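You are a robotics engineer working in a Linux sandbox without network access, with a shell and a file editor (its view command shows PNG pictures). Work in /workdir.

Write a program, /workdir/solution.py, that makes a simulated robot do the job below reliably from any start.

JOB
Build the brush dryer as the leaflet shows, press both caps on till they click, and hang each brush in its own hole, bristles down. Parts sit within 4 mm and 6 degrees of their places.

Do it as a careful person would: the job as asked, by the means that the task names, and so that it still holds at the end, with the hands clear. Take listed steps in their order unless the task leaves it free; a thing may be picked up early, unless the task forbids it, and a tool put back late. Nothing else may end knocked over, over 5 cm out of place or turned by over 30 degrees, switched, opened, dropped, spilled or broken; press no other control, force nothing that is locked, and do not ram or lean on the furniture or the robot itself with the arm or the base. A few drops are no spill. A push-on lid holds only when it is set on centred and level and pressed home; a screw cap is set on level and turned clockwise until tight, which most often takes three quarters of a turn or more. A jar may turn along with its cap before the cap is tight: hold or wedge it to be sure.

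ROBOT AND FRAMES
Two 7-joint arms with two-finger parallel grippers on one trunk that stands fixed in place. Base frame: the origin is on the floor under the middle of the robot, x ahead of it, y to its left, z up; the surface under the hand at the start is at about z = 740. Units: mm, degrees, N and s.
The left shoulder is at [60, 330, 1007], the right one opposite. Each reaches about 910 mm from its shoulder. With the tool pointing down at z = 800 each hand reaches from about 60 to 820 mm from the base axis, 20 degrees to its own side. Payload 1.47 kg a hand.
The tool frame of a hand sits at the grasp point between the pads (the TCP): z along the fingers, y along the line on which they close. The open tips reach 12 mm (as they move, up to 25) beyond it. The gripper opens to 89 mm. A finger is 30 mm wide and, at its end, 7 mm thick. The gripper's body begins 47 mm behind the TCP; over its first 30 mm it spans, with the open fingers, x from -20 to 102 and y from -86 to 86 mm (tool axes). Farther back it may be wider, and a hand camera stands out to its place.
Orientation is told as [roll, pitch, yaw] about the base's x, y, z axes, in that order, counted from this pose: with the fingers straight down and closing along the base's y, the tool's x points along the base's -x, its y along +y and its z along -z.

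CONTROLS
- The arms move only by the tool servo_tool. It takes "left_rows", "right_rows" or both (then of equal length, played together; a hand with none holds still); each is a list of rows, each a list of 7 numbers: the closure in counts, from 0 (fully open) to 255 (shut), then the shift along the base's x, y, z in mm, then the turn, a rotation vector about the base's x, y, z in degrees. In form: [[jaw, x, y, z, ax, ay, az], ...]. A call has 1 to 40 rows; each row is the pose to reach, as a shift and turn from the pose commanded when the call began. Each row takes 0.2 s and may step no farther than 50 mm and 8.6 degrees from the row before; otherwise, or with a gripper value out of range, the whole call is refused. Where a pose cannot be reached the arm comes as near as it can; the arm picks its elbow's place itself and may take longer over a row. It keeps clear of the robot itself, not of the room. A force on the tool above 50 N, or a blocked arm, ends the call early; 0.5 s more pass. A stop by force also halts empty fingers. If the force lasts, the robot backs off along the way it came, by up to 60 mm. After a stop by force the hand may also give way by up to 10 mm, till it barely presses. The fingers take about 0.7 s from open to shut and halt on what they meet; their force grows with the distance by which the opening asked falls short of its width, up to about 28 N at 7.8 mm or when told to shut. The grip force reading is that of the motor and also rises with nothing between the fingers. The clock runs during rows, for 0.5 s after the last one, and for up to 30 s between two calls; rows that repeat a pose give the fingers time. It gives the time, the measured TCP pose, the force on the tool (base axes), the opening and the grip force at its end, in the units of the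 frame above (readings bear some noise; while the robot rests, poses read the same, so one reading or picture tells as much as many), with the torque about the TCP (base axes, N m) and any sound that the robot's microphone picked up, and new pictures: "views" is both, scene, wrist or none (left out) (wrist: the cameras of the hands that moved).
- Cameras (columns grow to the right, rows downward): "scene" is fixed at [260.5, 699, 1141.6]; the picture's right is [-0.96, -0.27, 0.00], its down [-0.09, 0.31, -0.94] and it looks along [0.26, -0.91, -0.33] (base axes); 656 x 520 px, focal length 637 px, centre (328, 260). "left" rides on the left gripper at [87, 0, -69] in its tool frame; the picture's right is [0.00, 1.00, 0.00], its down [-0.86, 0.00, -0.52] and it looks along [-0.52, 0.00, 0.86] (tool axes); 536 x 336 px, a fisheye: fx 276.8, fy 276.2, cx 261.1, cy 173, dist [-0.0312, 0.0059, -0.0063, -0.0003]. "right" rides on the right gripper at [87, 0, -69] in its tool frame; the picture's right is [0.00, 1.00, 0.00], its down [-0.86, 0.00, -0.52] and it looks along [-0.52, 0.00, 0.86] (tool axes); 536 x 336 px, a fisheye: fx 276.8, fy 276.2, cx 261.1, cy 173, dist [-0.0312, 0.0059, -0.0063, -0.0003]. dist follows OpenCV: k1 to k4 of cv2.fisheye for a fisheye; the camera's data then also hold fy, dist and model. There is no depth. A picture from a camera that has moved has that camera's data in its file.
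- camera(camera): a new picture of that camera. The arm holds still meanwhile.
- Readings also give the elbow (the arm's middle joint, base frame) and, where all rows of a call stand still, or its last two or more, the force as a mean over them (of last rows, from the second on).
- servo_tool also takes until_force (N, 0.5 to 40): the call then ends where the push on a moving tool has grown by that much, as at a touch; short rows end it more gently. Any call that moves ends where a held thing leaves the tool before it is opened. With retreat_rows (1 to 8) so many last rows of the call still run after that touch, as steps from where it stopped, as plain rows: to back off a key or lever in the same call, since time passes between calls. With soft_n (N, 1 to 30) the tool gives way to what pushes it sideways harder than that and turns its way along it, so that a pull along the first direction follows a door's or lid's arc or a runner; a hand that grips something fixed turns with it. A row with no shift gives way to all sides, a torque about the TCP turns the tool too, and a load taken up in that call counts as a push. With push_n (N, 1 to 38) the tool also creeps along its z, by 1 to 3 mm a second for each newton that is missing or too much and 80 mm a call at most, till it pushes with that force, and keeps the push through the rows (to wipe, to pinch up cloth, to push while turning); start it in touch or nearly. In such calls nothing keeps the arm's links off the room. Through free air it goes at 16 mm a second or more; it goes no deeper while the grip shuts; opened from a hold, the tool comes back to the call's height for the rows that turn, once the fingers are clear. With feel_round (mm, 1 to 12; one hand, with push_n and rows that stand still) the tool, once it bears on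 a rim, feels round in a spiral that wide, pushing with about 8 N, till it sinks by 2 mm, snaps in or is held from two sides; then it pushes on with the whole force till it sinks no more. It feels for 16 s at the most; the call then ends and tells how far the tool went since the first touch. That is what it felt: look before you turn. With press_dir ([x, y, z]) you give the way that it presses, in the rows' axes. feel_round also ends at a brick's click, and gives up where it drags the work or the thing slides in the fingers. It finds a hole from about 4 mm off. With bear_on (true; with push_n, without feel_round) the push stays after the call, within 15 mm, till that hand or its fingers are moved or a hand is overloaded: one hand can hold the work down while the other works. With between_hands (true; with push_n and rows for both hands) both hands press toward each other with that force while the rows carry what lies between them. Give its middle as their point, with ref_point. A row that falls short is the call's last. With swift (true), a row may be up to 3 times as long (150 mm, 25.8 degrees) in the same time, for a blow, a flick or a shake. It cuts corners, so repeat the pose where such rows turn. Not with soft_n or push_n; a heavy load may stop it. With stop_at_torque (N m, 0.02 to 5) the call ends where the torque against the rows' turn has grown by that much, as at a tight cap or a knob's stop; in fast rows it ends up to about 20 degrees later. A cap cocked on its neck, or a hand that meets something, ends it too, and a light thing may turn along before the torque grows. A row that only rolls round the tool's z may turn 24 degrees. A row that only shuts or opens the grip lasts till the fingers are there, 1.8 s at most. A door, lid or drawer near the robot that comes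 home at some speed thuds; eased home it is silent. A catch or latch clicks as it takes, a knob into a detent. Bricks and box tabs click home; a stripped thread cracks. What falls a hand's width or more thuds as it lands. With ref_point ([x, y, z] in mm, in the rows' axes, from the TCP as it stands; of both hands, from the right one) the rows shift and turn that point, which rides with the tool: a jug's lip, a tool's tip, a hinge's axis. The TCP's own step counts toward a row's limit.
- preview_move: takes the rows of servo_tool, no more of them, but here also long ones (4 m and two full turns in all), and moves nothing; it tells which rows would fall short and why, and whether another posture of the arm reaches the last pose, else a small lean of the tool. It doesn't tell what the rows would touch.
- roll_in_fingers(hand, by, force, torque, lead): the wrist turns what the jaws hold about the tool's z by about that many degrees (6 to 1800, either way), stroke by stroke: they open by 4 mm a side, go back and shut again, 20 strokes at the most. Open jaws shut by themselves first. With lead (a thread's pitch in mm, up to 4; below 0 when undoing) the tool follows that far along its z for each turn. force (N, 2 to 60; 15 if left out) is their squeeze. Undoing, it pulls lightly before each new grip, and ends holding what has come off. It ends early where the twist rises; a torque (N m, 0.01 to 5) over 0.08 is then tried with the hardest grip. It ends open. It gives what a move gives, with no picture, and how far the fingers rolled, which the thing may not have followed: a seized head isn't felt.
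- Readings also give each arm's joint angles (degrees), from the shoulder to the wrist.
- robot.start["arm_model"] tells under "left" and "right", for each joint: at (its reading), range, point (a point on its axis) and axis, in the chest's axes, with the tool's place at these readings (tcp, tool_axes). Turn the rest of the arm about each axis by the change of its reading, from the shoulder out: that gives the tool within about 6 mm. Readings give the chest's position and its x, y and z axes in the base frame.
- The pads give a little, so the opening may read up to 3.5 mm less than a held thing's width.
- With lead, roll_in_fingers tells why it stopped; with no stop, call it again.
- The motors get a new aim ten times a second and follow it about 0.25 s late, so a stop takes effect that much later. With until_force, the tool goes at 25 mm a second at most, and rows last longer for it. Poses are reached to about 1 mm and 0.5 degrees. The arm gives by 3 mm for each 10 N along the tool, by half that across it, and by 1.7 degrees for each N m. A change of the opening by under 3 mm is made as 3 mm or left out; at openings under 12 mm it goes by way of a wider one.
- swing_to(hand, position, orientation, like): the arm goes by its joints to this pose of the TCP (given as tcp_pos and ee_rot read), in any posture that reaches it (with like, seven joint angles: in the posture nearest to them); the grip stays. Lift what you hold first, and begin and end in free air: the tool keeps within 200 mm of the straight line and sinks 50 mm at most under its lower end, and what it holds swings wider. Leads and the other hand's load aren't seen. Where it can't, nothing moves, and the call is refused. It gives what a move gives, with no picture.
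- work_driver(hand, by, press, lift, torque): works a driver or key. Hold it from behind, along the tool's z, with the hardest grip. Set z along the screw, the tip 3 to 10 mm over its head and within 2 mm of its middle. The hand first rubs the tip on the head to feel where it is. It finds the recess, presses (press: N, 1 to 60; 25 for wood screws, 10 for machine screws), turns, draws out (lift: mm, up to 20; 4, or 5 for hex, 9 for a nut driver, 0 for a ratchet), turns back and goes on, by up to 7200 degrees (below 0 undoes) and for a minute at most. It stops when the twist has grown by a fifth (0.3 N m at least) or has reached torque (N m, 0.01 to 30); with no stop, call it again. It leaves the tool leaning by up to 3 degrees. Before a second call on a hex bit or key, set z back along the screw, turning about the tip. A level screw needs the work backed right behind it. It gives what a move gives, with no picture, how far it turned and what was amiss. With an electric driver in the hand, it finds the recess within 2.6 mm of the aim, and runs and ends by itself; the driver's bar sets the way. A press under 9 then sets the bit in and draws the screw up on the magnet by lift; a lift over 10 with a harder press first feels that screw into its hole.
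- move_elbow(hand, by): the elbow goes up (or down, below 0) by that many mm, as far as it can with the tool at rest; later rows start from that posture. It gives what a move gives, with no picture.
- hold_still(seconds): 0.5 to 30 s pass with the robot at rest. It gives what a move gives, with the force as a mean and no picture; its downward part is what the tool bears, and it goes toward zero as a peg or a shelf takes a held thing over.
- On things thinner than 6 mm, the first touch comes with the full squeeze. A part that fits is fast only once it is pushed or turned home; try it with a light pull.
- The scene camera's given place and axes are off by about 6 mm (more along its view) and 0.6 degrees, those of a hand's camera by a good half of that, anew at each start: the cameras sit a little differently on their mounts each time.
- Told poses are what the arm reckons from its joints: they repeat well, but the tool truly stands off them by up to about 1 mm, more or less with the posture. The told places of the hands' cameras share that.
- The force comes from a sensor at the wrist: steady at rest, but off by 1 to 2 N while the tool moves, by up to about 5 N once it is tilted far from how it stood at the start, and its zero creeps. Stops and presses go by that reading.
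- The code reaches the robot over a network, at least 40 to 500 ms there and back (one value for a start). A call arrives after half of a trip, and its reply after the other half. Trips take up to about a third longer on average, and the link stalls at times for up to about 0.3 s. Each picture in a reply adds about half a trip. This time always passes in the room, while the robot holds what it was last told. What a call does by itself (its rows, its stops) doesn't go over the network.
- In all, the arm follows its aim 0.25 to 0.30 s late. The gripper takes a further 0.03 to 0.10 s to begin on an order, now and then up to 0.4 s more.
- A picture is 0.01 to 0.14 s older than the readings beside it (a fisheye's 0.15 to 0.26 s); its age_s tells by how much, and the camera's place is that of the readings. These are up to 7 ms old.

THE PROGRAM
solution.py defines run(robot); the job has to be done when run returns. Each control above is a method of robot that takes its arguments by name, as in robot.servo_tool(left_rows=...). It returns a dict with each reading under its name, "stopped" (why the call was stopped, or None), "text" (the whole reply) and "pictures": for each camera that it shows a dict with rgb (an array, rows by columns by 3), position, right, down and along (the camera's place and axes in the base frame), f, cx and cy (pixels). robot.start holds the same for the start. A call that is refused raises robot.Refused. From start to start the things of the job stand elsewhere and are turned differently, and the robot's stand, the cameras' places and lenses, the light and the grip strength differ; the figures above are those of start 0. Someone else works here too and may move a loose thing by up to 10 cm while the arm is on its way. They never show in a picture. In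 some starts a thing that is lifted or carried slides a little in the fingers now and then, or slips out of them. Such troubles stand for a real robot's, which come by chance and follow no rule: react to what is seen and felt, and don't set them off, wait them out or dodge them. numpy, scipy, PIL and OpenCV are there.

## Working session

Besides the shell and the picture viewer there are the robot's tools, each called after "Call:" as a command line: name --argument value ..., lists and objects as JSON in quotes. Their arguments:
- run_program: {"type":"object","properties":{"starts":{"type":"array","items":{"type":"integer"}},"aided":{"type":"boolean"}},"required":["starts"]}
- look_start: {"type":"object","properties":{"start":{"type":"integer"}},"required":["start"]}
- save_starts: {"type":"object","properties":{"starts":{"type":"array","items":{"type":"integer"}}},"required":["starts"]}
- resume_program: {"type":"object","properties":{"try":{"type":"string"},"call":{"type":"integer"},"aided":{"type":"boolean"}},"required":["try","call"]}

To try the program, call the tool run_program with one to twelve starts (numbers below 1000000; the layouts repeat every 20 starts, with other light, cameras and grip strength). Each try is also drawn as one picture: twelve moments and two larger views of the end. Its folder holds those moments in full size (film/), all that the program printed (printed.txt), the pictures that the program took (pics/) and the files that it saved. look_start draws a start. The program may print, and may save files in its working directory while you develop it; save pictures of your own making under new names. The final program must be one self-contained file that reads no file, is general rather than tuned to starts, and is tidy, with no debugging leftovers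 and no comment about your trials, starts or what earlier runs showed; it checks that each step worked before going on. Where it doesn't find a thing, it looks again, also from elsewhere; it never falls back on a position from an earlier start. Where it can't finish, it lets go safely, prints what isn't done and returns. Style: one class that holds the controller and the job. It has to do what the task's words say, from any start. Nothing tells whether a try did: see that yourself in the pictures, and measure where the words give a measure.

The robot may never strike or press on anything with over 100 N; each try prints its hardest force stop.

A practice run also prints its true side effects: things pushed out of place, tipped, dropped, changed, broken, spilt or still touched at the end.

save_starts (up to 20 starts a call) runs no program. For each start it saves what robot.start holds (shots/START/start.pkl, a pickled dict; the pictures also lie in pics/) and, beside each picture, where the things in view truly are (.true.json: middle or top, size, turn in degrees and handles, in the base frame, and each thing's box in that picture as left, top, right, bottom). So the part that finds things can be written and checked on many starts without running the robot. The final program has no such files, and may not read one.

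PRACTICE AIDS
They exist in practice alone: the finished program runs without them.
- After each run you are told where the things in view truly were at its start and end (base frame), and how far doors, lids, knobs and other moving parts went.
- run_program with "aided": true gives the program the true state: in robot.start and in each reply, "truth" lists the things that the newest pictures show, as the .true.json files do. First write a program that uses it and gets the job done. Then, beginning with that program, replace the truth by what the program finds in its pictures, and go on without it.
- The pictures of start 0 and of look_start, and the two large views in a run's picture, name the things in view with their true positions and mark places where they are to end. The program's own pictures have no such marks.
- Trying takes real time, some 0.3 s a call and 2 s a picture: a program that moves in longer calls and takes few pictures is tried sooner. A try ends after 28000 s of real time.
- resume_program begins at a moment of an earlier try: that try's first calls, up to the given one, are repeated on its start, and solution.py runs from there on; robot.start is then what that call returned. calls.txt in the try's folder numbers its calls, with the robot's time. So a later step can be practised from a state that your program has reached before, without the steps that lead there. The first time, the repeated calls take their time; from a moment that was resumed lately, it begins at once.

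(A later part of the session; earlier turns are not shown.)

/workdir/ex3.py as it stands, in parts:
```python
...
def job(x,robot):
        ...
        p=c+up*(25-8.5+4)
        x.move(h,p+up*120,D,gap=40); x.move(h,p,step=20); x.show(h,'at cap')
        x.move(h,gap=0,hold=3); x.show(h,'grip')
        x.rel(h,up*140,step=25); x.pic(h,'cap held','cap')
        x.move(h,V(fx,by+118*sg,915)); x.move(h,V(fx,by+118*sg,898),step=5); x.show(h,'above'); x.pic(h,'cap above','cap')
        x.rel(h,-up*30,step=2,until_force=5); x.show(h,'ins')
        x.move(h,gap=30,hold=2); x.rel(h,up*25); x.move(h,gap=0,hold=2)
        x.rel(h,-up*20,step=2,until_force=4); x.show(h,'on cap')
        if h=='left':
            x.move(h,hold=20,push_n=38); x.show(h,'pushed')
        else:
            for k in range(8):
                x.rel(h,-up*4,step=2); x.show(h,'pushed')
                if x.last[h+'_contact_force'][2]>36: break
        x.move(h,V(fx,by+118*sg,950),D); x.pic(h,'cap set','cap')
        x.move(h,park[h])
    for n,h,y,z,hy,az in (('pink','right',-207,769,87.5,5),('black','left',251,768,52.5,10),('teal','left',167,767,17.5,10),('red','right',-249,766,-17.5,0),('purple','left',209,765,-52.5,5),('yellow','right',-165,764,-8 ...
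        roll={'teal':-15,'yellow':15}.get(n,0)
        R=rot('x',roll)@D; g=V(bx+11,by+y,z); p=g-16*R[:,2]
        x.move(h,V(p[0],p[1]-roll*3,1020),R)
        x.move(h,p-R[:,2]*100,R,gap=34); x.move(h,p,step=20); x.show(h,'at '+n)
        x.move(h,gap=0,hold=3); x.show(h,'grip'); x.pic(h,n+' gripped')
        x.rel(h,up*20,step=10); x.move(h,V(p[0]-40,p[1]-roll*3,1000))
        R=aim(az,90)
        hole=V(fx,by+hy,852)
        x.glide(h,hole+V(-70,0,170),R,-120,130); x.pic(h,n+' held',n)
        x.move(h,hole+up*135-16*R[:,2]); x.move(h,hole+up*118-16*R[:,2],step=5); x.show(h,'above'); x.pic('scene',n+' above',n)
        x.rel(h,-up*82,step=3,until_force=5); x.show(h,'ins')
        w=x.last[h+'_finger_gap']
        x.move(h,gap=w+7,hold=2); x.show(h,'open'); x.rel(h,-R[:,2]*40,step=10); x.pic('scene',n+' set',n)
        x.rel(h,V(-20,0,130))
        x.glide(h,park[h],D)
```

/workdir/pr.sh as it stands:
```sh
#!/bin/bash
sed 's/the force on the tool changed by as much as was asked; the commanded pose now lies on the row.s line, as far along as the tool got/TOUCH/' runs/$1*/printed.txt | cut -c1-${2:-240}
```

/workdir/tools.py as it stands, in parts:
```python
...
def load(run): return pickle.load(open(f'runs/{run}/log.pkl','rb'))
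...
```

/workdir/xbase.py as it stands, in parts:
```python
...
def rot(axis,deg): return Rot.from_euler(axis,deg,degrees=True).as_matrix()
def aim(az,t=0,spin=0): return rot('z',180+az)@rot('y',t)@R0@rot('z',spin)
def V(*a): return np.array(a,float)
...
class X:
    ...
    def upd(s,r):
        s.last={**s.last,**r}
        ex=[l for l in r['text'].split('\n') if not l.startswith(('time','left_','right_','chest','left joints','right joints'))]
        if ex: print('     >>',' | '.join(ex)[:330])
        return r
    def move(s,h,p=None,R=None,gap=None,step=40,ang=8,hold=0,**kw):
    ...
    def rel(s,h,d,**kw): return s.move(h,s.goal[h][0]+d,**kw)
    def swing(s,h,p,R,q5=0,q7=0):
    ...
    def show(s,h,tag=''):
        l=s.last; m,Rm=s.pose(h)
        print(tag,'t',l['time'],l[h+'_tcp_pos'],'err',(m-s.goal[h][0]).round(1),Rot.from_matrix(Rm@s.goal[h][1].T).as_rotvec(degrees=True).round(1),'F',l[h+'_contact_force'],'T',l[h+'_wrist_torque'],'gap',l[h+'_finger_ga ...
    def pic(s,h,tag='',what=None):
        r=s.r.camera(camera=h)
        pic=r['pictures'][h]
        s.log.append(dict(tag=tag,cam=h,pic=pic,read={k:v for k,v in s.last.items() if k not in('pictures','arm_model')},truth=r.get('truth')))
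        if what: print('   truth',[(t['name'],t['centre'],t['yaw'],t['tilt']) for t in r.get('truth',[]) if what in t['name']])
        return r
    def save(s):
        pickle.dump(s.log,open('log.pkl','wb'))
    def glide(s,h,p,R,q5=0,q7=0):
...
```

View /workdir/runs/007_start0/film.png

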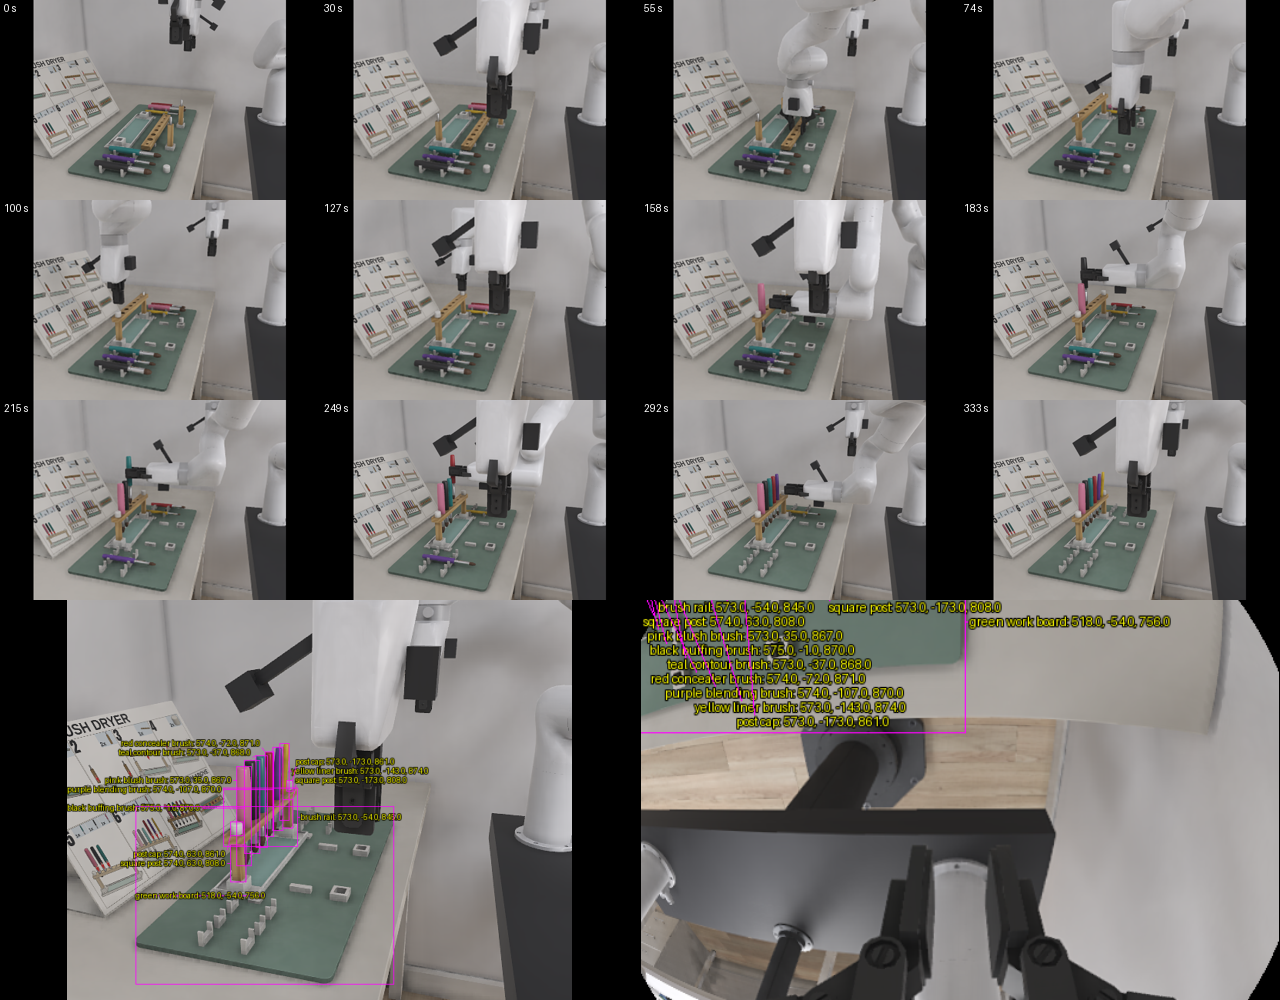

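```bash
cd /workdir
cat > ex4.py <<'E'
def run(robot):
    x=X(robot)
    for k in range(10):
        r=x.pic('scene')
        print(x.last['time'],[(t['name'][:4],[int(c) for c in t['centre']],int(t['yaw']),t['tilt']) for t in r['truth'] if t['name'].endswith('brush')])
        x.upd(robot.hold_still(seconds=0.5 if k<5 else 5))
    x.save()
E
cat xbase.py ex4.py > solution.py; tail -3 runs/007_start0/calls.txt
```

```text
189 326.4 s camera
190 327.8 s servo_tool
191 333.2 s servo_tool
```

Call:
resume_program --try "007_start0" --call 191 --aided true

```text
start 0: the program ran to its end; ended at 367 s after 20 calls; force stops 0; side effects: dryer purple does not stay where it was left; dryer red does not stay where it was left; dryer teal does not stay where it was left; picture: runs/008_start0/film.png
truly, at the start (base frame, mm): brush rail middle [480.0, -55.0, 765.0], turned -90.0 degrees; square post middle [414.0, 30.0, 802.0], turned -90.0 degrees; square post middle [414.0, -140.0, 802.0], turned -90.0 degrees; pink blush brush middle [500.0, -262.0, 769.0], turned -90.0 degrees; black buffing brush middle [503.0, 196.0, 768.0], turned -90.0 degrees; teal contour brush middle [502.0, 112.0, 767.0], turned -90.0 degrees; red concealer brush middle [505.0, -304.0, 766.0], turned -90.0 degrees; purple blending brush middle [504.0, 154.0, 765.0], turned -90.0 degrees; yellow liner brush middle [508.0, -220.0, 764.0], turned -90.0 degrees; post cap middle [395.0, 151.0, 756.0], turned 178.0 degrees; post cap middle [421.0, -187.0, 756.0], turned -95.0 degrees; green work board middle [518.0, -55.0, 756.0], turned -90.0 degrees; dryer foot middle [573.0, -55.0, 761.0], turned -90.0 degrees
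truly, at the end (base frame, mm): brush rail middle [569.0, -52.0, 846.0], turned -90.0 degrees; square post middle [571.0, 65.0, 809.0], turned -90.0 degrees; square post middle [572.0, -171.0, 809.0], turned -90.0 degrees; pink blush brush middle [570.0, 35.0, 867.0], turned 123.0 degrees; black buffing brush middle [570.0, 1.0, 870.0], turned 21.0 degrees; teal contour brush middle [567.0, -36.0, 869.0], turned 47.0 degrees; red concealer brush middle [570.0, -70.0, 872.0], turned 109.0 degrees; purple blending brush middle [569.0, -104.0, 871.0], turned 80.0 degrees; yellow liner brush middle [571.0, -140.0, 875.0], turned 75.0 degrees; post cap middle [569.0, 66.0, 861.0], turned 179.0 degrees; post cap middle [569.0, -170.0, 862.0], turned -95.0 degrees; green work board middle [518.0, -54.0, 756.0], turned -90.0 degrees
333.2 [('pink', [573, 34, 866], -34, 2), ('blac', [574, -1, 869], 13, 2), ('teal', [573, -37, 868], -108, 1), ('red ', [574, -73, 871], 173, 2), ('purp', [574, -106, 870], -102, 3), ('yell', [574, -143, 874], -172, 3)]
334.4 [('pink', [572, 31, 867], -35, 3), ('blac', [573, -3, 869], -11, 2), ('teal', [573, -36, 869], -80, 4), ('red ', [572, -73, 871], 148, 2), ('purp', [570, -108, 871], -78, 6), ('yell', [571, -144, 874], -139, 5)]
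335.5 [('pink', [576, 33, 867], -30, 3), ('blac', [575, 0, 870], 40, 2), ('teal', [576, -36, 868], -76, 1), ('red ', [577, -74, 872], 147, 6), ('purp', [577, -106, 870], -111, 1), ('yell', [577, -141, 875], -124, 3)]
336.6 [('pink', [571, 33, 870], 12, 3), ('blac', [572, -1, 870], 34, 2), ('teal', [571, -36, 869], -100, 6), ('red ', [572, -72, 871], 127, 4), ('purp', [571, -107, 871], -134, 6), ('yell', [570, -140, 874], -102, 6)]
337.8 [('pink', [571, 36, 868], -12, 6), ('blac', [575, 1, 871], 34, 3), ('teal', [571, -36, 869], -149, 3), ('red ', [571, -68, 871], 99, 5), ('purp', [571, -106, 870], -102, 2), ('yell', [571, -140, 874], -101, 1)]
338.9 [('pink', [573, 34, 868], 19, 2), ('blac', [573, 1, 870], 39, 2), ('teal', [574, -37, 869], -79, 4), ('red ', [572, -69, 871], 104, 3), ('purp', [573, -103, 871], -96, 5), ('yell', [575, -140, 874], 169, 5)]
344.6 [('pink', [574, 32, 867], 2, 3), ('blac', [572, -2, 869], -28, 2), ('teal', [574, -36, 868], -78, 2), ('red ', [573, -72, 871], 41, 1), ('purp', [573, -108, 870], 143, 1), ('yell', [573, -142, 874], 47, 1)]
350.2 [('pink', [573, 33, 866], -32, 3), ('blac', [572, -2, 869], -82, 2), ('teal', [573, -37, 868], -144, 1), ('red ', [573, -73, 871], 26, 2), ('purp', [573, -109, 870], -169, 3), ('yell', [573, -142, 874], -38, 3)]
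355.9 [('pink', [572, 34, 866], -33, 1), ('blac', [572, -1, 869], -13, 2), ('teal', [571, -36, 869], -69, 5), ('red ', [572, -71, 871], 71, 1), ('purp', [572, -106, 870], 21, 2), ('yell', [572, -139, 874], -62, 5)]
361.5 [('pink', [576, 35, 867], -58, 2), ('blac', [574, 0, 870], -2, 3), ('teal', [574, -36, 869], -42, 3), ('red ', [572, -70, 871], 61, 6), ('purp', [574, -104, 871], 37, 0), ('yell', [574, -139, 874], -56, 1)]
```

```bash
cd /workdir; python3 -c "
from tools import *
L=load('007_start0')
for e in L:
    if e['read']['time']>120:
        print(e['tag'],e['read']['time'],[(t['name'][:4] if 'rail' not in t['name'] else 'rail',[int(c) for c in t['centre']],int(t['yaw']),t['tilt']) for t in e['truth'] if 'brush' in t['name'] and t['centre'][2]>800])
"
```

```text
cap set 129.9 [('rail', [574, -55, 845], -90, 0)]
pink gripped 139.1 [('rail', [574, -55, 845], -90, 0)]
pink held 146.3 [('rail', [574, -55, 845], -90, 0), ('pink', [518, 34, 992], -91, 0)]
pink above 148.9 [('rail', [574, -55, 845], -90, 0), ('pink', [572, 33, 939], -91, 0)]
pink set 157.9 [('rail', [574, -55, 845], -90, 0), ('pink', [573, 33, 866], -91, 0)]
black gripped 171.8 [('rail', [574, -55, 845], -90, 0), ('pink', [573, 33, 866], -91, 0)]
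black held 180.1 [('rail', [574, -55, 845], -90, 0), ('pink', [573, 33, 866], -91, 0), ('blac', [520, 2, 996], -89, 0)]
black above 182.6 [('rail', [574, -55, 845], -90, 0), ('pink', [573, 33, 866], -91, 0), ('blac', [575, -1, 945], -89, 0)]
black set 192.7 [('rail', [575, -54, 845], -90, 0), ('pink', [575, 34, 866], -88, 0), ('blac', [575, -1, 869], -89, 0)]
teal gripped 205.6 [('rail', [575, -54, 845], -90, 0), ('pink', [575, 34, 866], -88, 0), ('blac', [575, -1, 869], -89, 0)]
teal held 212.8 [('rail', [575, -54, 845], -90, 0), ('pink', [575, 34, 866], -88, 0), ('blac', [575, -1, 869], -89, 0), ('teal', [519, -35, 994], -76, 0)]
teal above 215.2 [('rail', [575, -54, 845], -90, 0), ('pink', [575, 34, 866], -88, 0), ('blac', [575, -1, 869], -89, 0), ('teal', [574, -37, 942], -76, 0)]
teal set 224.5 [('rail', [575, -54, 845], -90, 0), ('pink', [575, 34, 866], -88, 0), ('blac', [575, -1, 869], -89, 0), ('teal', [575, -37, 868], -76, 0)]
red gripped 238.4 [('rail', [575, -54, 845], -90, 0), ('pink', [575, 34, 866], -88, 0), ('blac', [575, -1, 869], -89, 0), ('teal', [575, -37, 868], -76, 0)]
red held 246.0 [('rail', [575, -54, 845], -90, 0), ('pink', [575, 34, 866], -88, 0), ('blac', [575, -1, 869], -89, 0), ('teal', [575, -37, 868], -76, 0), ('red ', [520, -71, 996], -101, 0)]
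red above 248.5 [('rail', [575, -54, 845], -90, 0), ('pink', [575, 34, 866], -88, 0), ('blac', [575, -1, 869], -89, 0), ('teal', [575, -37, 868], -76, 0), ('red ', [575, -71, 944], -101, 0)]
red set 257.6 [('rail', [575, -54, 845], -90, 0), ('pink', [575, 34, 866], -88, 0), ('blac', [575, -1, 869], -89, 0), ('teal', [575, -37, 868], -76, 0), ('red ', [575, -71, 870], -101, 0)]
purple gripped 272.1 [('rail', [575, -54, 845], -90, 0), ('pink', [575, 34, 866], -88, 0), ('blac', [575, -1, 869], -89, 0), ('teal', [575, -37, 868], -76, 0), ('red ', [575, -71, 870], -101, 0)]
purple held 280.3 [('rail', [575, -54, 845], -90, 0), ('pink', [575, 34, 866], -88, 0), ('blac', [575, -1, 869], -89, 0), ('teal', [575, -37, 868], -76, 0), ('red ', [575, -71, 870], -101, 0), ('purp', [520, -105, 996], -96, 0)]
purple above 282.7 [('rail', [575, -54, 845], -90, 0), ('pink', [575, 34, 866], -88, 0), ('blac', [575, -1, 869], -89, 0), ('teal', [575, -37, 868], -76, 0), ('red ', [575, -71, 870], -101, 0), ('purp', [575, -106, 944], -96, 0)]
purple set 291.9 [('rail', [575, -54, 845], -90, 0), ('pink', [575, 34, 866], -88, 0), ('blac', [575, -1, 869], -89, 0), ('teal', [575, -37, 868], -76, 0), ('red ', [575, -71, 870], -101, 0), ('purp', [575, -107, 870], -97, 0)]
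yellow gripped 305.6 [('rail', [575, -54, 845], -90, 0), ('pink', [575, 34, 866], -88, 0), ('blac', [575, -1, 869], -89, 0), ('teal', [575, -37, 868], -76, 0), ('red ', [575, -71, 870], -101, 0), ('purp', [575, -107, 870], -97, 0)]
yellow held 313.8 [('rail', [575, -54, 845], -90, 0), ('pink', [575, 34, 866], -88, 0), ('blac', [575, -1, 869], -89, 0), ('teal', [575, -37, 868], -76, 0), ('red ', [575, -71, 870], -101, 0), ('purp', [575, -107, 870], -97, 0), ('yell', [520, -142, 1000], -118, 0)]
yellow above 317.1 [('rail', [575, -54, 845], -90, 0), ('pink', [575, 34, 866], -88, 0), ('blac', [575, -1, 869], -89, 0), ('teal', [575, -37, 868], -76, 0), ('red ', [575, -71, 870], -101, 0), ('purp', [575, -107, 870], -97, 0), ('yell', [573, -141, 948], -118, 0)]
yellow set 326.4 [('rail', [575, -55, 845], -90, 1), ('pink', [575, 33, 866], -101, 3), ('blac', [578, -2, 870], -34, 7), ('teal', [577, -37, 869], -55, 4), ('red ', [576, -73, 871], -170, 3), ('purp', [578, -108, 871], -79, 5), ('yell', [579, -143, 874], -150, 6)]
```

```bash
cd /workdir; tail -14 runs/007_start0/calls.txt; cat >> xbase.py <<'E'
    def watch(s,tag,n=1,dt=.5,cam='scene'):
        for k in range(n):
            if k: s.upd(s.r.hold_still(seconds=dt))
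            r=s.pic(cam)
            print(tag,s.last['time'],' '.join(f"{t['name'][:4] if 'rail' not in t['name'] else 'rail'}{[int(c) for c in t['centre']]}{int(t['yaw'])}/{t['tilt']}" for t in r['truth'] if 'brush' in t['name'] and t['centre'][2]>800))
E
cat > ex4.py <<'E'
def run(robot):
    x=X(robot); h='right'; x.jaw[h]=255; up=V(0,0,1)
    x.watch('above')
    x.rel(h,-up*40,step=3,until_force=5); x.show(h); x.watch('half',2)
    x.rel(h,-up*32,step=3,until_force=5); x.show(h); x.watch('near',2)
    x.rel(h,-up*10,step=1,until_force=2); x.show(h); x.watch('touch',2)
    x.move(h,gap=20,hold=2); x.watch('open',3)
    x.rel(h,V(-40,0,0),step=5); x.watch('back',4,2)
    x.save()
E
cat xbase.py ex4.py > solution.py
```

```text
178 305.6 s camera
179 306.6 s servo_tool
180 308.4 s servo_tool
181 313.8 s servo_tool
182 313.8 s camera
183 315.6 s servo_tool
184 317.1 s servo_tool
185 317.2 s camera
186 323.5 s servo_tool
187 324.8 s servo_tool
188 326.4 s servo_tool
189 326.4 s camera
190 327.8 s servo_tool
191 333.2 s servo_tool
```

Call:
resume_program --try "007_start0" --call 185 --aided true

```text
start 0: the program ran to its end; ended at 343 s after 27 calls; force stops 0; side effects: dryer red does not stay where it was left; picture: runs/009_start0/film.png
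truly, at the start (base frame, mm): brush rail middle [480.0, -55.0, 765.0], turned -90.0 degrees; square post middle [414.0, 30.0, 802.0], turned -90.0 degrees; square post middle [414.0, -140.0, 802.0], turned -90.0 degrees; pink blush brush middle [500.0, -262.0, 769.0], turned -90.0 degrees; black buffing brush middle [503.0, 196.0, 768.0], turned -90.0 degrees; teal contour brush middle [502.0, 112.0, 767.0], turned -90.0 degrees; red concealer brush middle [505.0, -304.0, 766.0], turned -90.0 degrees; purple blending brush middle [504.0, 154.0, 765.0], turned -90.0 degrees; yellow liner brush middle [508.0, -220.0, 764.0], turned -90.0 degrees; post cap middle [395.0, 151.0, 756.0], turned 178.0 degrees; post cap middle [421.0, -187.0, 756.0], turned -95.0 degrees; green work board middle [518.0, -55.0, 756.0], turned -90.0 degrees; dryer foot middle [573.0, -55.0, 761.0], turned -90.0 degrees
truly, at the end (base frame, mm): brush rail middle [571.0, -56.0, 845.0], turned -90.0 degrees; square post middle [571.0, 62.0, 809.0], turned -90.0 degrees; square post middle [572.0, -173.0, 809.0], turned -90.0 degrees; pink blush brush middle [569.0, 32.0, 866.0], turned -52.0 degrees; black buffing brush middle [570.0, -3.0, 869.0], turned -41.0 degrees; teal contour brush middle [571.0, -40.0, 869.0], turned -50.0 degrees; red concealer brush middle [570.0, -74.0, 871.0], turned -146.0 degrees; purple blending brush middle [569.0, -108.0, 870.0], turned -79.0 degrees; yellow liner brush middle [569.0, -143.0, 874.0], turned 16.0 degrees; post cap middle [570.0, 62.0, 861.0], turned 179.0 degrees; post cap middle [571.0, -173.0, 861.0], turned -95.0 degrees; green work board middle [518.0, -54.0, 756.0], turned -90.0 degrees; dryer foot middle [572.0, -55.0, 761.0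], turned -90.0 degrees; dryer leaflet middle [823.0, -38.0, 873.0], turned -93.0 degrees
-141, 908]-118/0
 t 324.7 [557.9, -141.4, 897.4] err [ 0.2 -0.2 -0.2] [-0.1 -0.1 -0. ] F [-0.8, -0.6, -0.7] T [-0.02, -0.11, 0.09] gap 12.4 27.6
near 324.7 rail[574, -54, 845]-90/0 pink[574, 34, 866]-88/0 blac[575, -1, 869]-89/0 teal[574, -36, 868]-77/0 red [574, -71, 870]-101/0 purp[574, -107, 870]-97/0 yell[573, -141, 876]-118/0
near 325.9 rail[574, -54, 845]-90/0 pink[574, 34, 866]-88/0 blac[575, -1, 869]-89/0 teal[574, -36, 868]-77/0 red [574, -71, 870]-101/0 purp[574, -107, 870]-97/0 yell[573, -141, 876]-118/0
     >> stopped in row 6 (right hand): the force on the tool changed by as much as was asked; the commanded pose now lies on the row's line, as far along as the tool got
 t 327.6 [558.1, -140.9, 895.6] err [0.4 0.3 0. ] [-0.1 -0.1 -0. ] F [-1.4, -0.8, -0.3] T [-0.01, -0.12, 0.11] gap 12.4 28.6
touch 327.6 rail[574, -54, 845]-90/0 pink[574, 34, 866]-88/0 blac[575, -1, 869]-89/0 teal[574, -36, 868]-77/0 red [574, -71, 870]-101/0 purp[574, -107, 870]-97/0 yell[574, -141, 873]-118/0
touch 328.8 rail[574, -54, 845]-90/0 pink[574, 34, 866]-88/0 blac[574, -1, 869]-89/0 teal[574, -36, 868]-77/0 red [574, -71, 871]-101/0 purp[574, -107, 870]-97/0 yell[573, -141, 874]-118/0
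open 330.2 rail[574, -54, 845]-90/0 pink[574, 34, 866]-89/0 blac[575, -1, 869]-90/0 teal[574, -37, 868]-77/0 red [574, -71, 870]-102/0 purp[574, -107, 870]-97/0 yell[572, -141, 874]-99/3
open 331.4 rail[573, -54, 845]-90/0 pink[572, 34, 866]-67/1 blac[572, 0, 872]-83/3 teal[574, -38, 869]-80/6 red [573, -72, 873]-101/2 purp[573, -107, 870]-170/2 yell[572, -142, 874]-106/2
open 332.5 rail[573, -55, 845]-90/0 pink[573, 33, 866]-77/2 blac[573, -2, 869]-88/1 teal[572, -38, 868]-48/3 red [573, -74, 871]-79/4 purp[573, -108, 870]-109/3 yell[572, -141, 874]-77/3
back 334.8 rail[574, -55, 845]-90/0 pink[574, 33, 866]-58/1 blac[575, -2, 869]-80/0 teal[575, -38, 868]-48/3 red [574, -73, 871]-79/1 purp[574, -107, 870]-144/1 yell[573, -142, 874]-68/2
back 337.4 rail[575, -54, 845]-90/0 pink[575, 34, 866]-53/1 blac[575, -1, 869]-81/1 teal[576, -37, 868]-32/3 red [575, -71, 871]-91/0 purp[576, -105, 870]-115/3 yell[575, -141, 874]2/1
back 340.1 rail[574, -54, 845]-90/1 pink[575, 33, 867]-42/3 blac[574, -2, 869]-82/1 teal[575, -36, 868]-34/2 red [576, -73, 871]-109/6 purp[575, -107, 871]-32/2 yell[576, -143, 874]14/5
back 342.8 rail[571, -55, 845]-90/1 pink[570, 33, 866]-53/2 blac[570, -2, 869]-44/1 teal[569, -37, 868]-34/4 red [571, -74, 871]-147/3 purp[571, -108, 870]-81/2 yell[571, -142, 874]16/1
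```

```bash
cd /workdir; grep -n -E ' (129|130|131|132|133|134)\.' runs/007_start0/calls.txt; cat >> xbase.py <<'E'
BR={'pink':('right',-207,769,87.5,5),'black':('left',251,768,52.5,10),'teal':('left',167,767,17.5,10),'red':('right',-249,766,-17.5,0),'purple':('left',209,765,-52.5,5),'yellow':('right',-165,764,-87.5,0)}
PARK={'left':V(330,330,1020),'right':V(330,-330,1020)}
def hang(x,n,bx=518.4,by=-55,off=(0,0),hy2=None,back=True):
    h,y,z,hy,az=BR[n]; D=aim(0); up=V(0,0,1); fx=bx+55
    if hy2 is not None: hy=hy2
    roll={'teal':-15,'yellow':15}.get(n,0)
    R=rot('x',roll)@D; g=V(bx+11,by+y,z); p=g-16*R[:,2]
    x.move(h,V(p[0],p[1]-roll*3,1020),R)
    x.move(h,p-R[:,2]*100,R,gap=34); x.move(h,p,step=20)
    x.move(h,gap=0,hold=3)
    x.rel(h,up*20,step=10); x.move(h,V(p[0]-40,p[1]-roll*3,1000))
    R=aim(az,90)
    hole=V(fx+off[0],by+hy+off[1],852)
    x.glide(h,hole+V(-70,0,170),R,-120,130)
    x.move(h,hole+up*135-16*R[:,2]); x.move(h,hole+up*118-16*R[:,2],step=5)
    x.rel(h,-up*82,step=3,until_force=3); x.show(h,'ins')
    w=x.last[h+'_finger_gap']
    x.move(h,gap=w+7,hold=2); x.rel(h,-R[:,2]*40,step=10)
    x.rel(h,V(-20,0,130))
    if back: x.glide(h,PARK[h],D)
E
cat > ex4.py <<'E'
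def run(robot):
    x=X(robot)
    x.move('right',PARK['right'],aim(0))
    for n in ('yellow','purple','red','teal','black','pink'):
        hang(x,n); x.watch(n,2,3)
    x.watch(n,2,3)
    x.save()
E
cat xbase.py ex4.py > solution.py
```

```text
81:81 129.9 s servo_tool
82:82 130.0 s camera
83:83 132.3 s servo_tool
84:84 134.3 s servo_tool
```

```bash
cd /workdir; sed -i "s/('yellow','purple','red','teal','black','pink')/('yellow','pink','black','teal','red','purple')/" ex4.py; cat xbase.py ex4.py > solution.py
```

```text
(no output)
```

Call:
resume_program --try "007_start0" --call 82 --aided true

```text
start 0: the program ran to its end; ended at 358 s after 106 calls; force stops 0; side effects: none; picture: runs/010_start0/film.png
truly, at the start (base frame, mm): brush rail middle [480.0, -55.0, 765.0], turned -90.0 degrees; square post middle [414.0, 30.0, 802.0], turned -90.0 degrees; square post middle [414.0, -140.0, 802.0], turned -90.0 degrees; pink blush brush middle [500.0, -262.0, 769.0], turned -90.0 degrees; black buffing brush middle [503.0, 196.0, 768.0], turned -90.0 degrees; teal contour brush middle [502.0, 112.0, 767.0], turned -90.0 degrees; red concealer brush middle [505.0, -304.0, 766.0], turned -90.0 degrees; purple blending brush middle [504.0, 154.0, 765.0], turned -90.0 degrees; yellow liner brush middle [508.0, -220.0, 764.0], turned -90.0 degrees; post cap middle [395.0, 151.0, 756.0], turned 178.0 degrees; post cap middle [421.0, -187.0, 756.0], turned -95.0 degrees; green work board middle [518.0, -55.0, 756.0], turned -90.0 degrees; dryer foot middle [573.0, -55.0, 761.0], turned -90.0 degrees
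truly, at the end (base frame, mm): brush rail middle [573.0, -54.0, 845.0], turned -90.0 degrees; square post middle [572.0, 63.0, 808.0], turned -90.0 degrees; square post middle [573.0, -173.0, 808.0], turned -90.0 degrees; pink blush brush middle [573.0, 33.0, 866.0], turned 171.0 degrees; black buffing brush middle [573.0, -2.0, 869.0], turned -175.0 degrees; teal contour brush middle [573.0, -37.0, 868.0], turned -134.0 degrees; red concealer brush middle [573.0, -71.0, 870.0], turned -101.0 degrees; purple blending brush middle [574.0, -107.0, 870.0], turned -96.0 degrees; yellow liner brush middle [573.0, -142.0, 873.0], turned -166.0 degrees; post cap middle [572.0, 63.0, 861.0], turned 179.0 degrees; post cap middle [573.0, -173.0, 861.0], turned -95.0 degrees; green work board middle [518.0, -54.0, 756.0], turned -90.0 degrees
 rail[572, -56, 845]-90/0 pink[571, 31, 866]-103/1 blac[571, -4, 869]-143/1 teal[571, -37, 869]-81/5 yell[572, -141, 874]-14/5
  glide right 18 [  50.   -7.   -2.  148. -125.   65.  149.] 0.0 -> [49.5, -6.9, -1.7, 147.7, -125.4, 64.8, 149.4] [ 0.5  0.3 -0.1] box [ 484. -321.  979.] [ 536.  -72. 1024.]
     >> stopped in row 28 (right hand): the force on the tool changed by as much as was asked; the commanded pose now lies on the row's line, as far along as the tool got
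ins t 303.9 [558.0, -72.0, 895.9] err [0.6 0.5 0. ] [0.5 0.1 0.3] F [-1.3, -0.6, 0.0] T [-0.04, -0.06, 0.08] gap 16.1 28.1
  glide right 20 [  0. -42.   0. 144.  -0.  78.   0.] 0.0 -> [49.8, -53.4, -33.9, 141.8, -26.3, 86.8, 29.9] [ 0.   0.4 -0.1] box [ 330. -383. 1003.] [ 515. -105. 1041.]
red 313.5 rail[573, -54, 845]-90/0 pink[573, 33, 866]171/0 blac[573, -2, 869]-175/0 teal[573, -37, 868]-134/0 red [573, -71, 870]-101/0 yell[573, -142, 873]-166/0
red 317.2 rail[573, -54, 845]-90/0 pink[573, 33, 866]171/0 blac[573, -2, 869]-175/0 teal[573, -37, 868]-134/0 red [573, -71, 870]-101/0 yell[573, -142, 873]-166/0
  glide left 16 [  66.   21.   -1.  114. -104.   75.  137.] 0.0 -> [78.9, 21.2, -16.1, 114.1, -101.7, 71.1, 137.5] [-0.9  0.   0.4] box [ 489. -108.  978.] [ 538.  157. 1022.]
     >> stopped in row 28 (left hand): the force on the tool changed by as much as was asked; the commanded pose now lies on the row's line, as far along as the tool got
ins t 342.5 [556.4, -108.6, 895.3] err [-1.1  0.3  0. ] [ 0.1 -0.  -0. ] F [-0.1, 0.2, 0.6] T [0.0, 0.0, -0.04] gap 14.0 27.9
  glide left 18 [  0. -42.   0. 144.   0.  78.   0.] 0.0 -> [57.6, -58.7, -37.2, 141.7, -31.3, 90.6, 35.5] [-1.9 -0.8 -0.3] box [ 330.  -76. 1012.] [ 541.  336. 1031.]
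purple 350.8 rail[573, -54, 845]-90/0 pink[573, 33, 866]171/0 blac[573, -2, 869]-175/0 teal[573, -37, 868]-134/0 red [573, -71, 870]-101/0 purp[574, -107, 870]-96/0 yell[573, -142, 873]-166/0
purple 354.5 rail[573, -54, 845]-90/0 pink[573, 33, 866]171/0 blac[573, -2, 869]-175/0 teal[573, -37, 868]-134/0 red [573, -71, 870]-101/0 purp[574, -107, 870]-96/0 yell[573, -142, 873]-166/0
purple 354.5 rail[573, -54, 845]-90/0 pink[573, 33, 866]171/0 blac[573, -2, 869]-175/0 teal[573, -37, 868]-134/0 red [573, -71, 870]-101/0 purp[574, -107, 870]-96/0 yell[573, -142, 873]-166/0
purple 358.2 rail[573, -54, 845]-90/0 pink[573, 33, 866]171/0 blac[573, -2, 869]-175/0 teal[573, -37, 868]-134/0 red [573, -71, 870]-101/0 purp[574, -107, 870]-96/0 yell[573, -142, 873]-166/0
```

```bash
cd /workdir; ./pr.sh 010 260 | grep -v -e glide -e TOUCH
```

```text
ins t 157.9 [557.7, -142.4, 895.3] err [0.3 0.1 0. ] [-0.  -0.   0.3] F [-1.3, -1.0, -0.6] T [-0.02, -0.11, 0.13] gap 12.4 27.9
yellow 166.9 rail[574, -55, 845]-90/0 yell[573, -142, 873]-115/0
yellow 170.5 rail[574, -55, 845]-90/0 yell[573, -142, 873]-115/0
ins t 193.1 [558.6, 31.0, 895.7] err [ 1.1 -0.1  0. ] [ 0.  -0.   0.1] F [-1.3, -0.7, -0.2] T [0.0, -0.13, 0.05] gap 22.1 27.7
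pink 202.8 rail[574, -55, 845]-90/0 pink[574, 32, 866]-99/0 yell[574, -143, 874]-124/1
pink 206.4 rail[574, -55, 845]-90/0 pink[574, 32, 866]-99/0 yell[574, -143, 874]-124/1
ins t 229.4 [557.5, -4.9, 894.5] err [-0.1  0.4  0. ] [-0. -0. -0.] F [-0.5, 0.2, 0.3] T [0.01, -0.03, -0.04] gap 20.0 28.0
black 239.4 rail[574, -54, 845]-90/0 pink[574, 34, 866]9/0 blac[574, -2, 869]-90/0 yell[574, -141, 873]107/0
black 243.1 rail[574, -54, 845]-90/0 pink[574, 34, 866]9/0 blac[574, -2, 869]-90/0 yell[574, -141, 873]107/0
ins t 266.3 [557.8, -40.5, 894.5] err [ 0.2 -0.2  0. ] [-0. -0.  0.] F [0.3, 0.7, 0.5] T [0.03, -0.01, -0.06] gap 18.4 28.1
teal 275.2 rail[570, -57, 845]-90/1 pink[569, 32, 867]-80/5 blac[570, -4, 870]-100/1 teal[572, -39, 869]-75/4 yell[569, -145, 874]82/3
teal 278.8 rail[572, -56, 845]-90/0 pink[571, 31, 866]-103/1 blac[571, -4, 869]-143/1 teal[571, -37, 869]-81/5 yell[572, -141, 874]-14/5
ins t 303.9 [558.0, -72.0, 895.9] err [0.6 0.5 0. ] [0.5 0.1 0.3] F [-1.3, -0.6, 0.0] T [-0.04, -0.06, 0.08] gap 16.1 28.1
red 313.5 rail[573, -54, 845]-90/0 pink[573, 33, 866]171/0 blac[573, -2, 869]-175/0 teal[573, -37, 868]-134/0 red [573, -71, 870]-101/0 yell[573, -142, 873]-166/0
red 317.2 rail[573, -54, 845]-90/0 pink[573, 33, 866]171/0 blac[573, -2, 869]-175/0 teal[573, -37, 868]-134/0 red [573, -71, 870]-101/0 yell[573, -142, 873]-166/0
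ins t 342.5 [556.4, -108.6, 895.3] err [-1.1  0.3  0. ] [ 0.1 -0.  -0. ] F [-0.1, 0.2, 0.6] T [0.0, 0.0, -0.04] gap 14.0 27.9
purple 350.8 rail[573, -54, 845]-90/0 pink[573, 33, 866]171/0 blac[573, -2, 869]-175/0 teal[573, -37, 868]-134/0 red [573, -71, 870]-101/0 purp[574, -107, 870]-96/0 yell[573, -142, 873]-166/0
purple 354.5 rail[573, -54, 845]-90/0 pink[573, 33, 866]171/0 blac[573, -2, 869]-175/0 teal[573, -37, 868]-134/0 red [573, -71, 870]-101/0 purp[574, -107, 870]-96/0 yell[573, -142, 873]-166/0
purple 354.5 rail[573, -54, 845]-90/0 pink[573, 33, 866]171/0 blac[573, -2, 869]-175/0 teal[573, -37, 868]-134/0 red [573, -71, 870]-101/0 purp[574, -107, 870]-96/0 yell[573, -142, 873]-166/0
purple 358.2 rail[573, -54, 845]-90/0 pink[573, 33, 866]171/0 blac[573, -2, 869]-175/0 teal[573, -37, 868]-134/0 red [573, -71, 870]-101/0 purp[574, -107, 870]-96/0 yell[573, -142, 873]-166/0
```

```bash
cd /workdir
python3 - <<'E'
s=open('/workdir/ex3.py').read()
a=s.index("        if h=='left':\n            x.move(h,hold=20"); b=s.index("        x.move(h,V(fx,by+118*sg,950),D)")
s=s[:a]+"        x.move(h,hold=20,push_n=38); x.show(h,'pushed')\n"+s[b:]
s=s.replace("        x.glide(h,park[h],D)\n","        x.glide(h,park[h],D); x.swing(h,park[h],D)\n    x.watch('end',2,2)\n")
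s=s.replace("x.pic(h,n+' held',n)","x.pic(h,n+' held',n)").replace("; x.pic('scene',n+' set',n)","")
open('/workdir/ex3.py','w').write(s)
E
cat xbase.py ex3.py > solution.py
```

```text
(no output)
```

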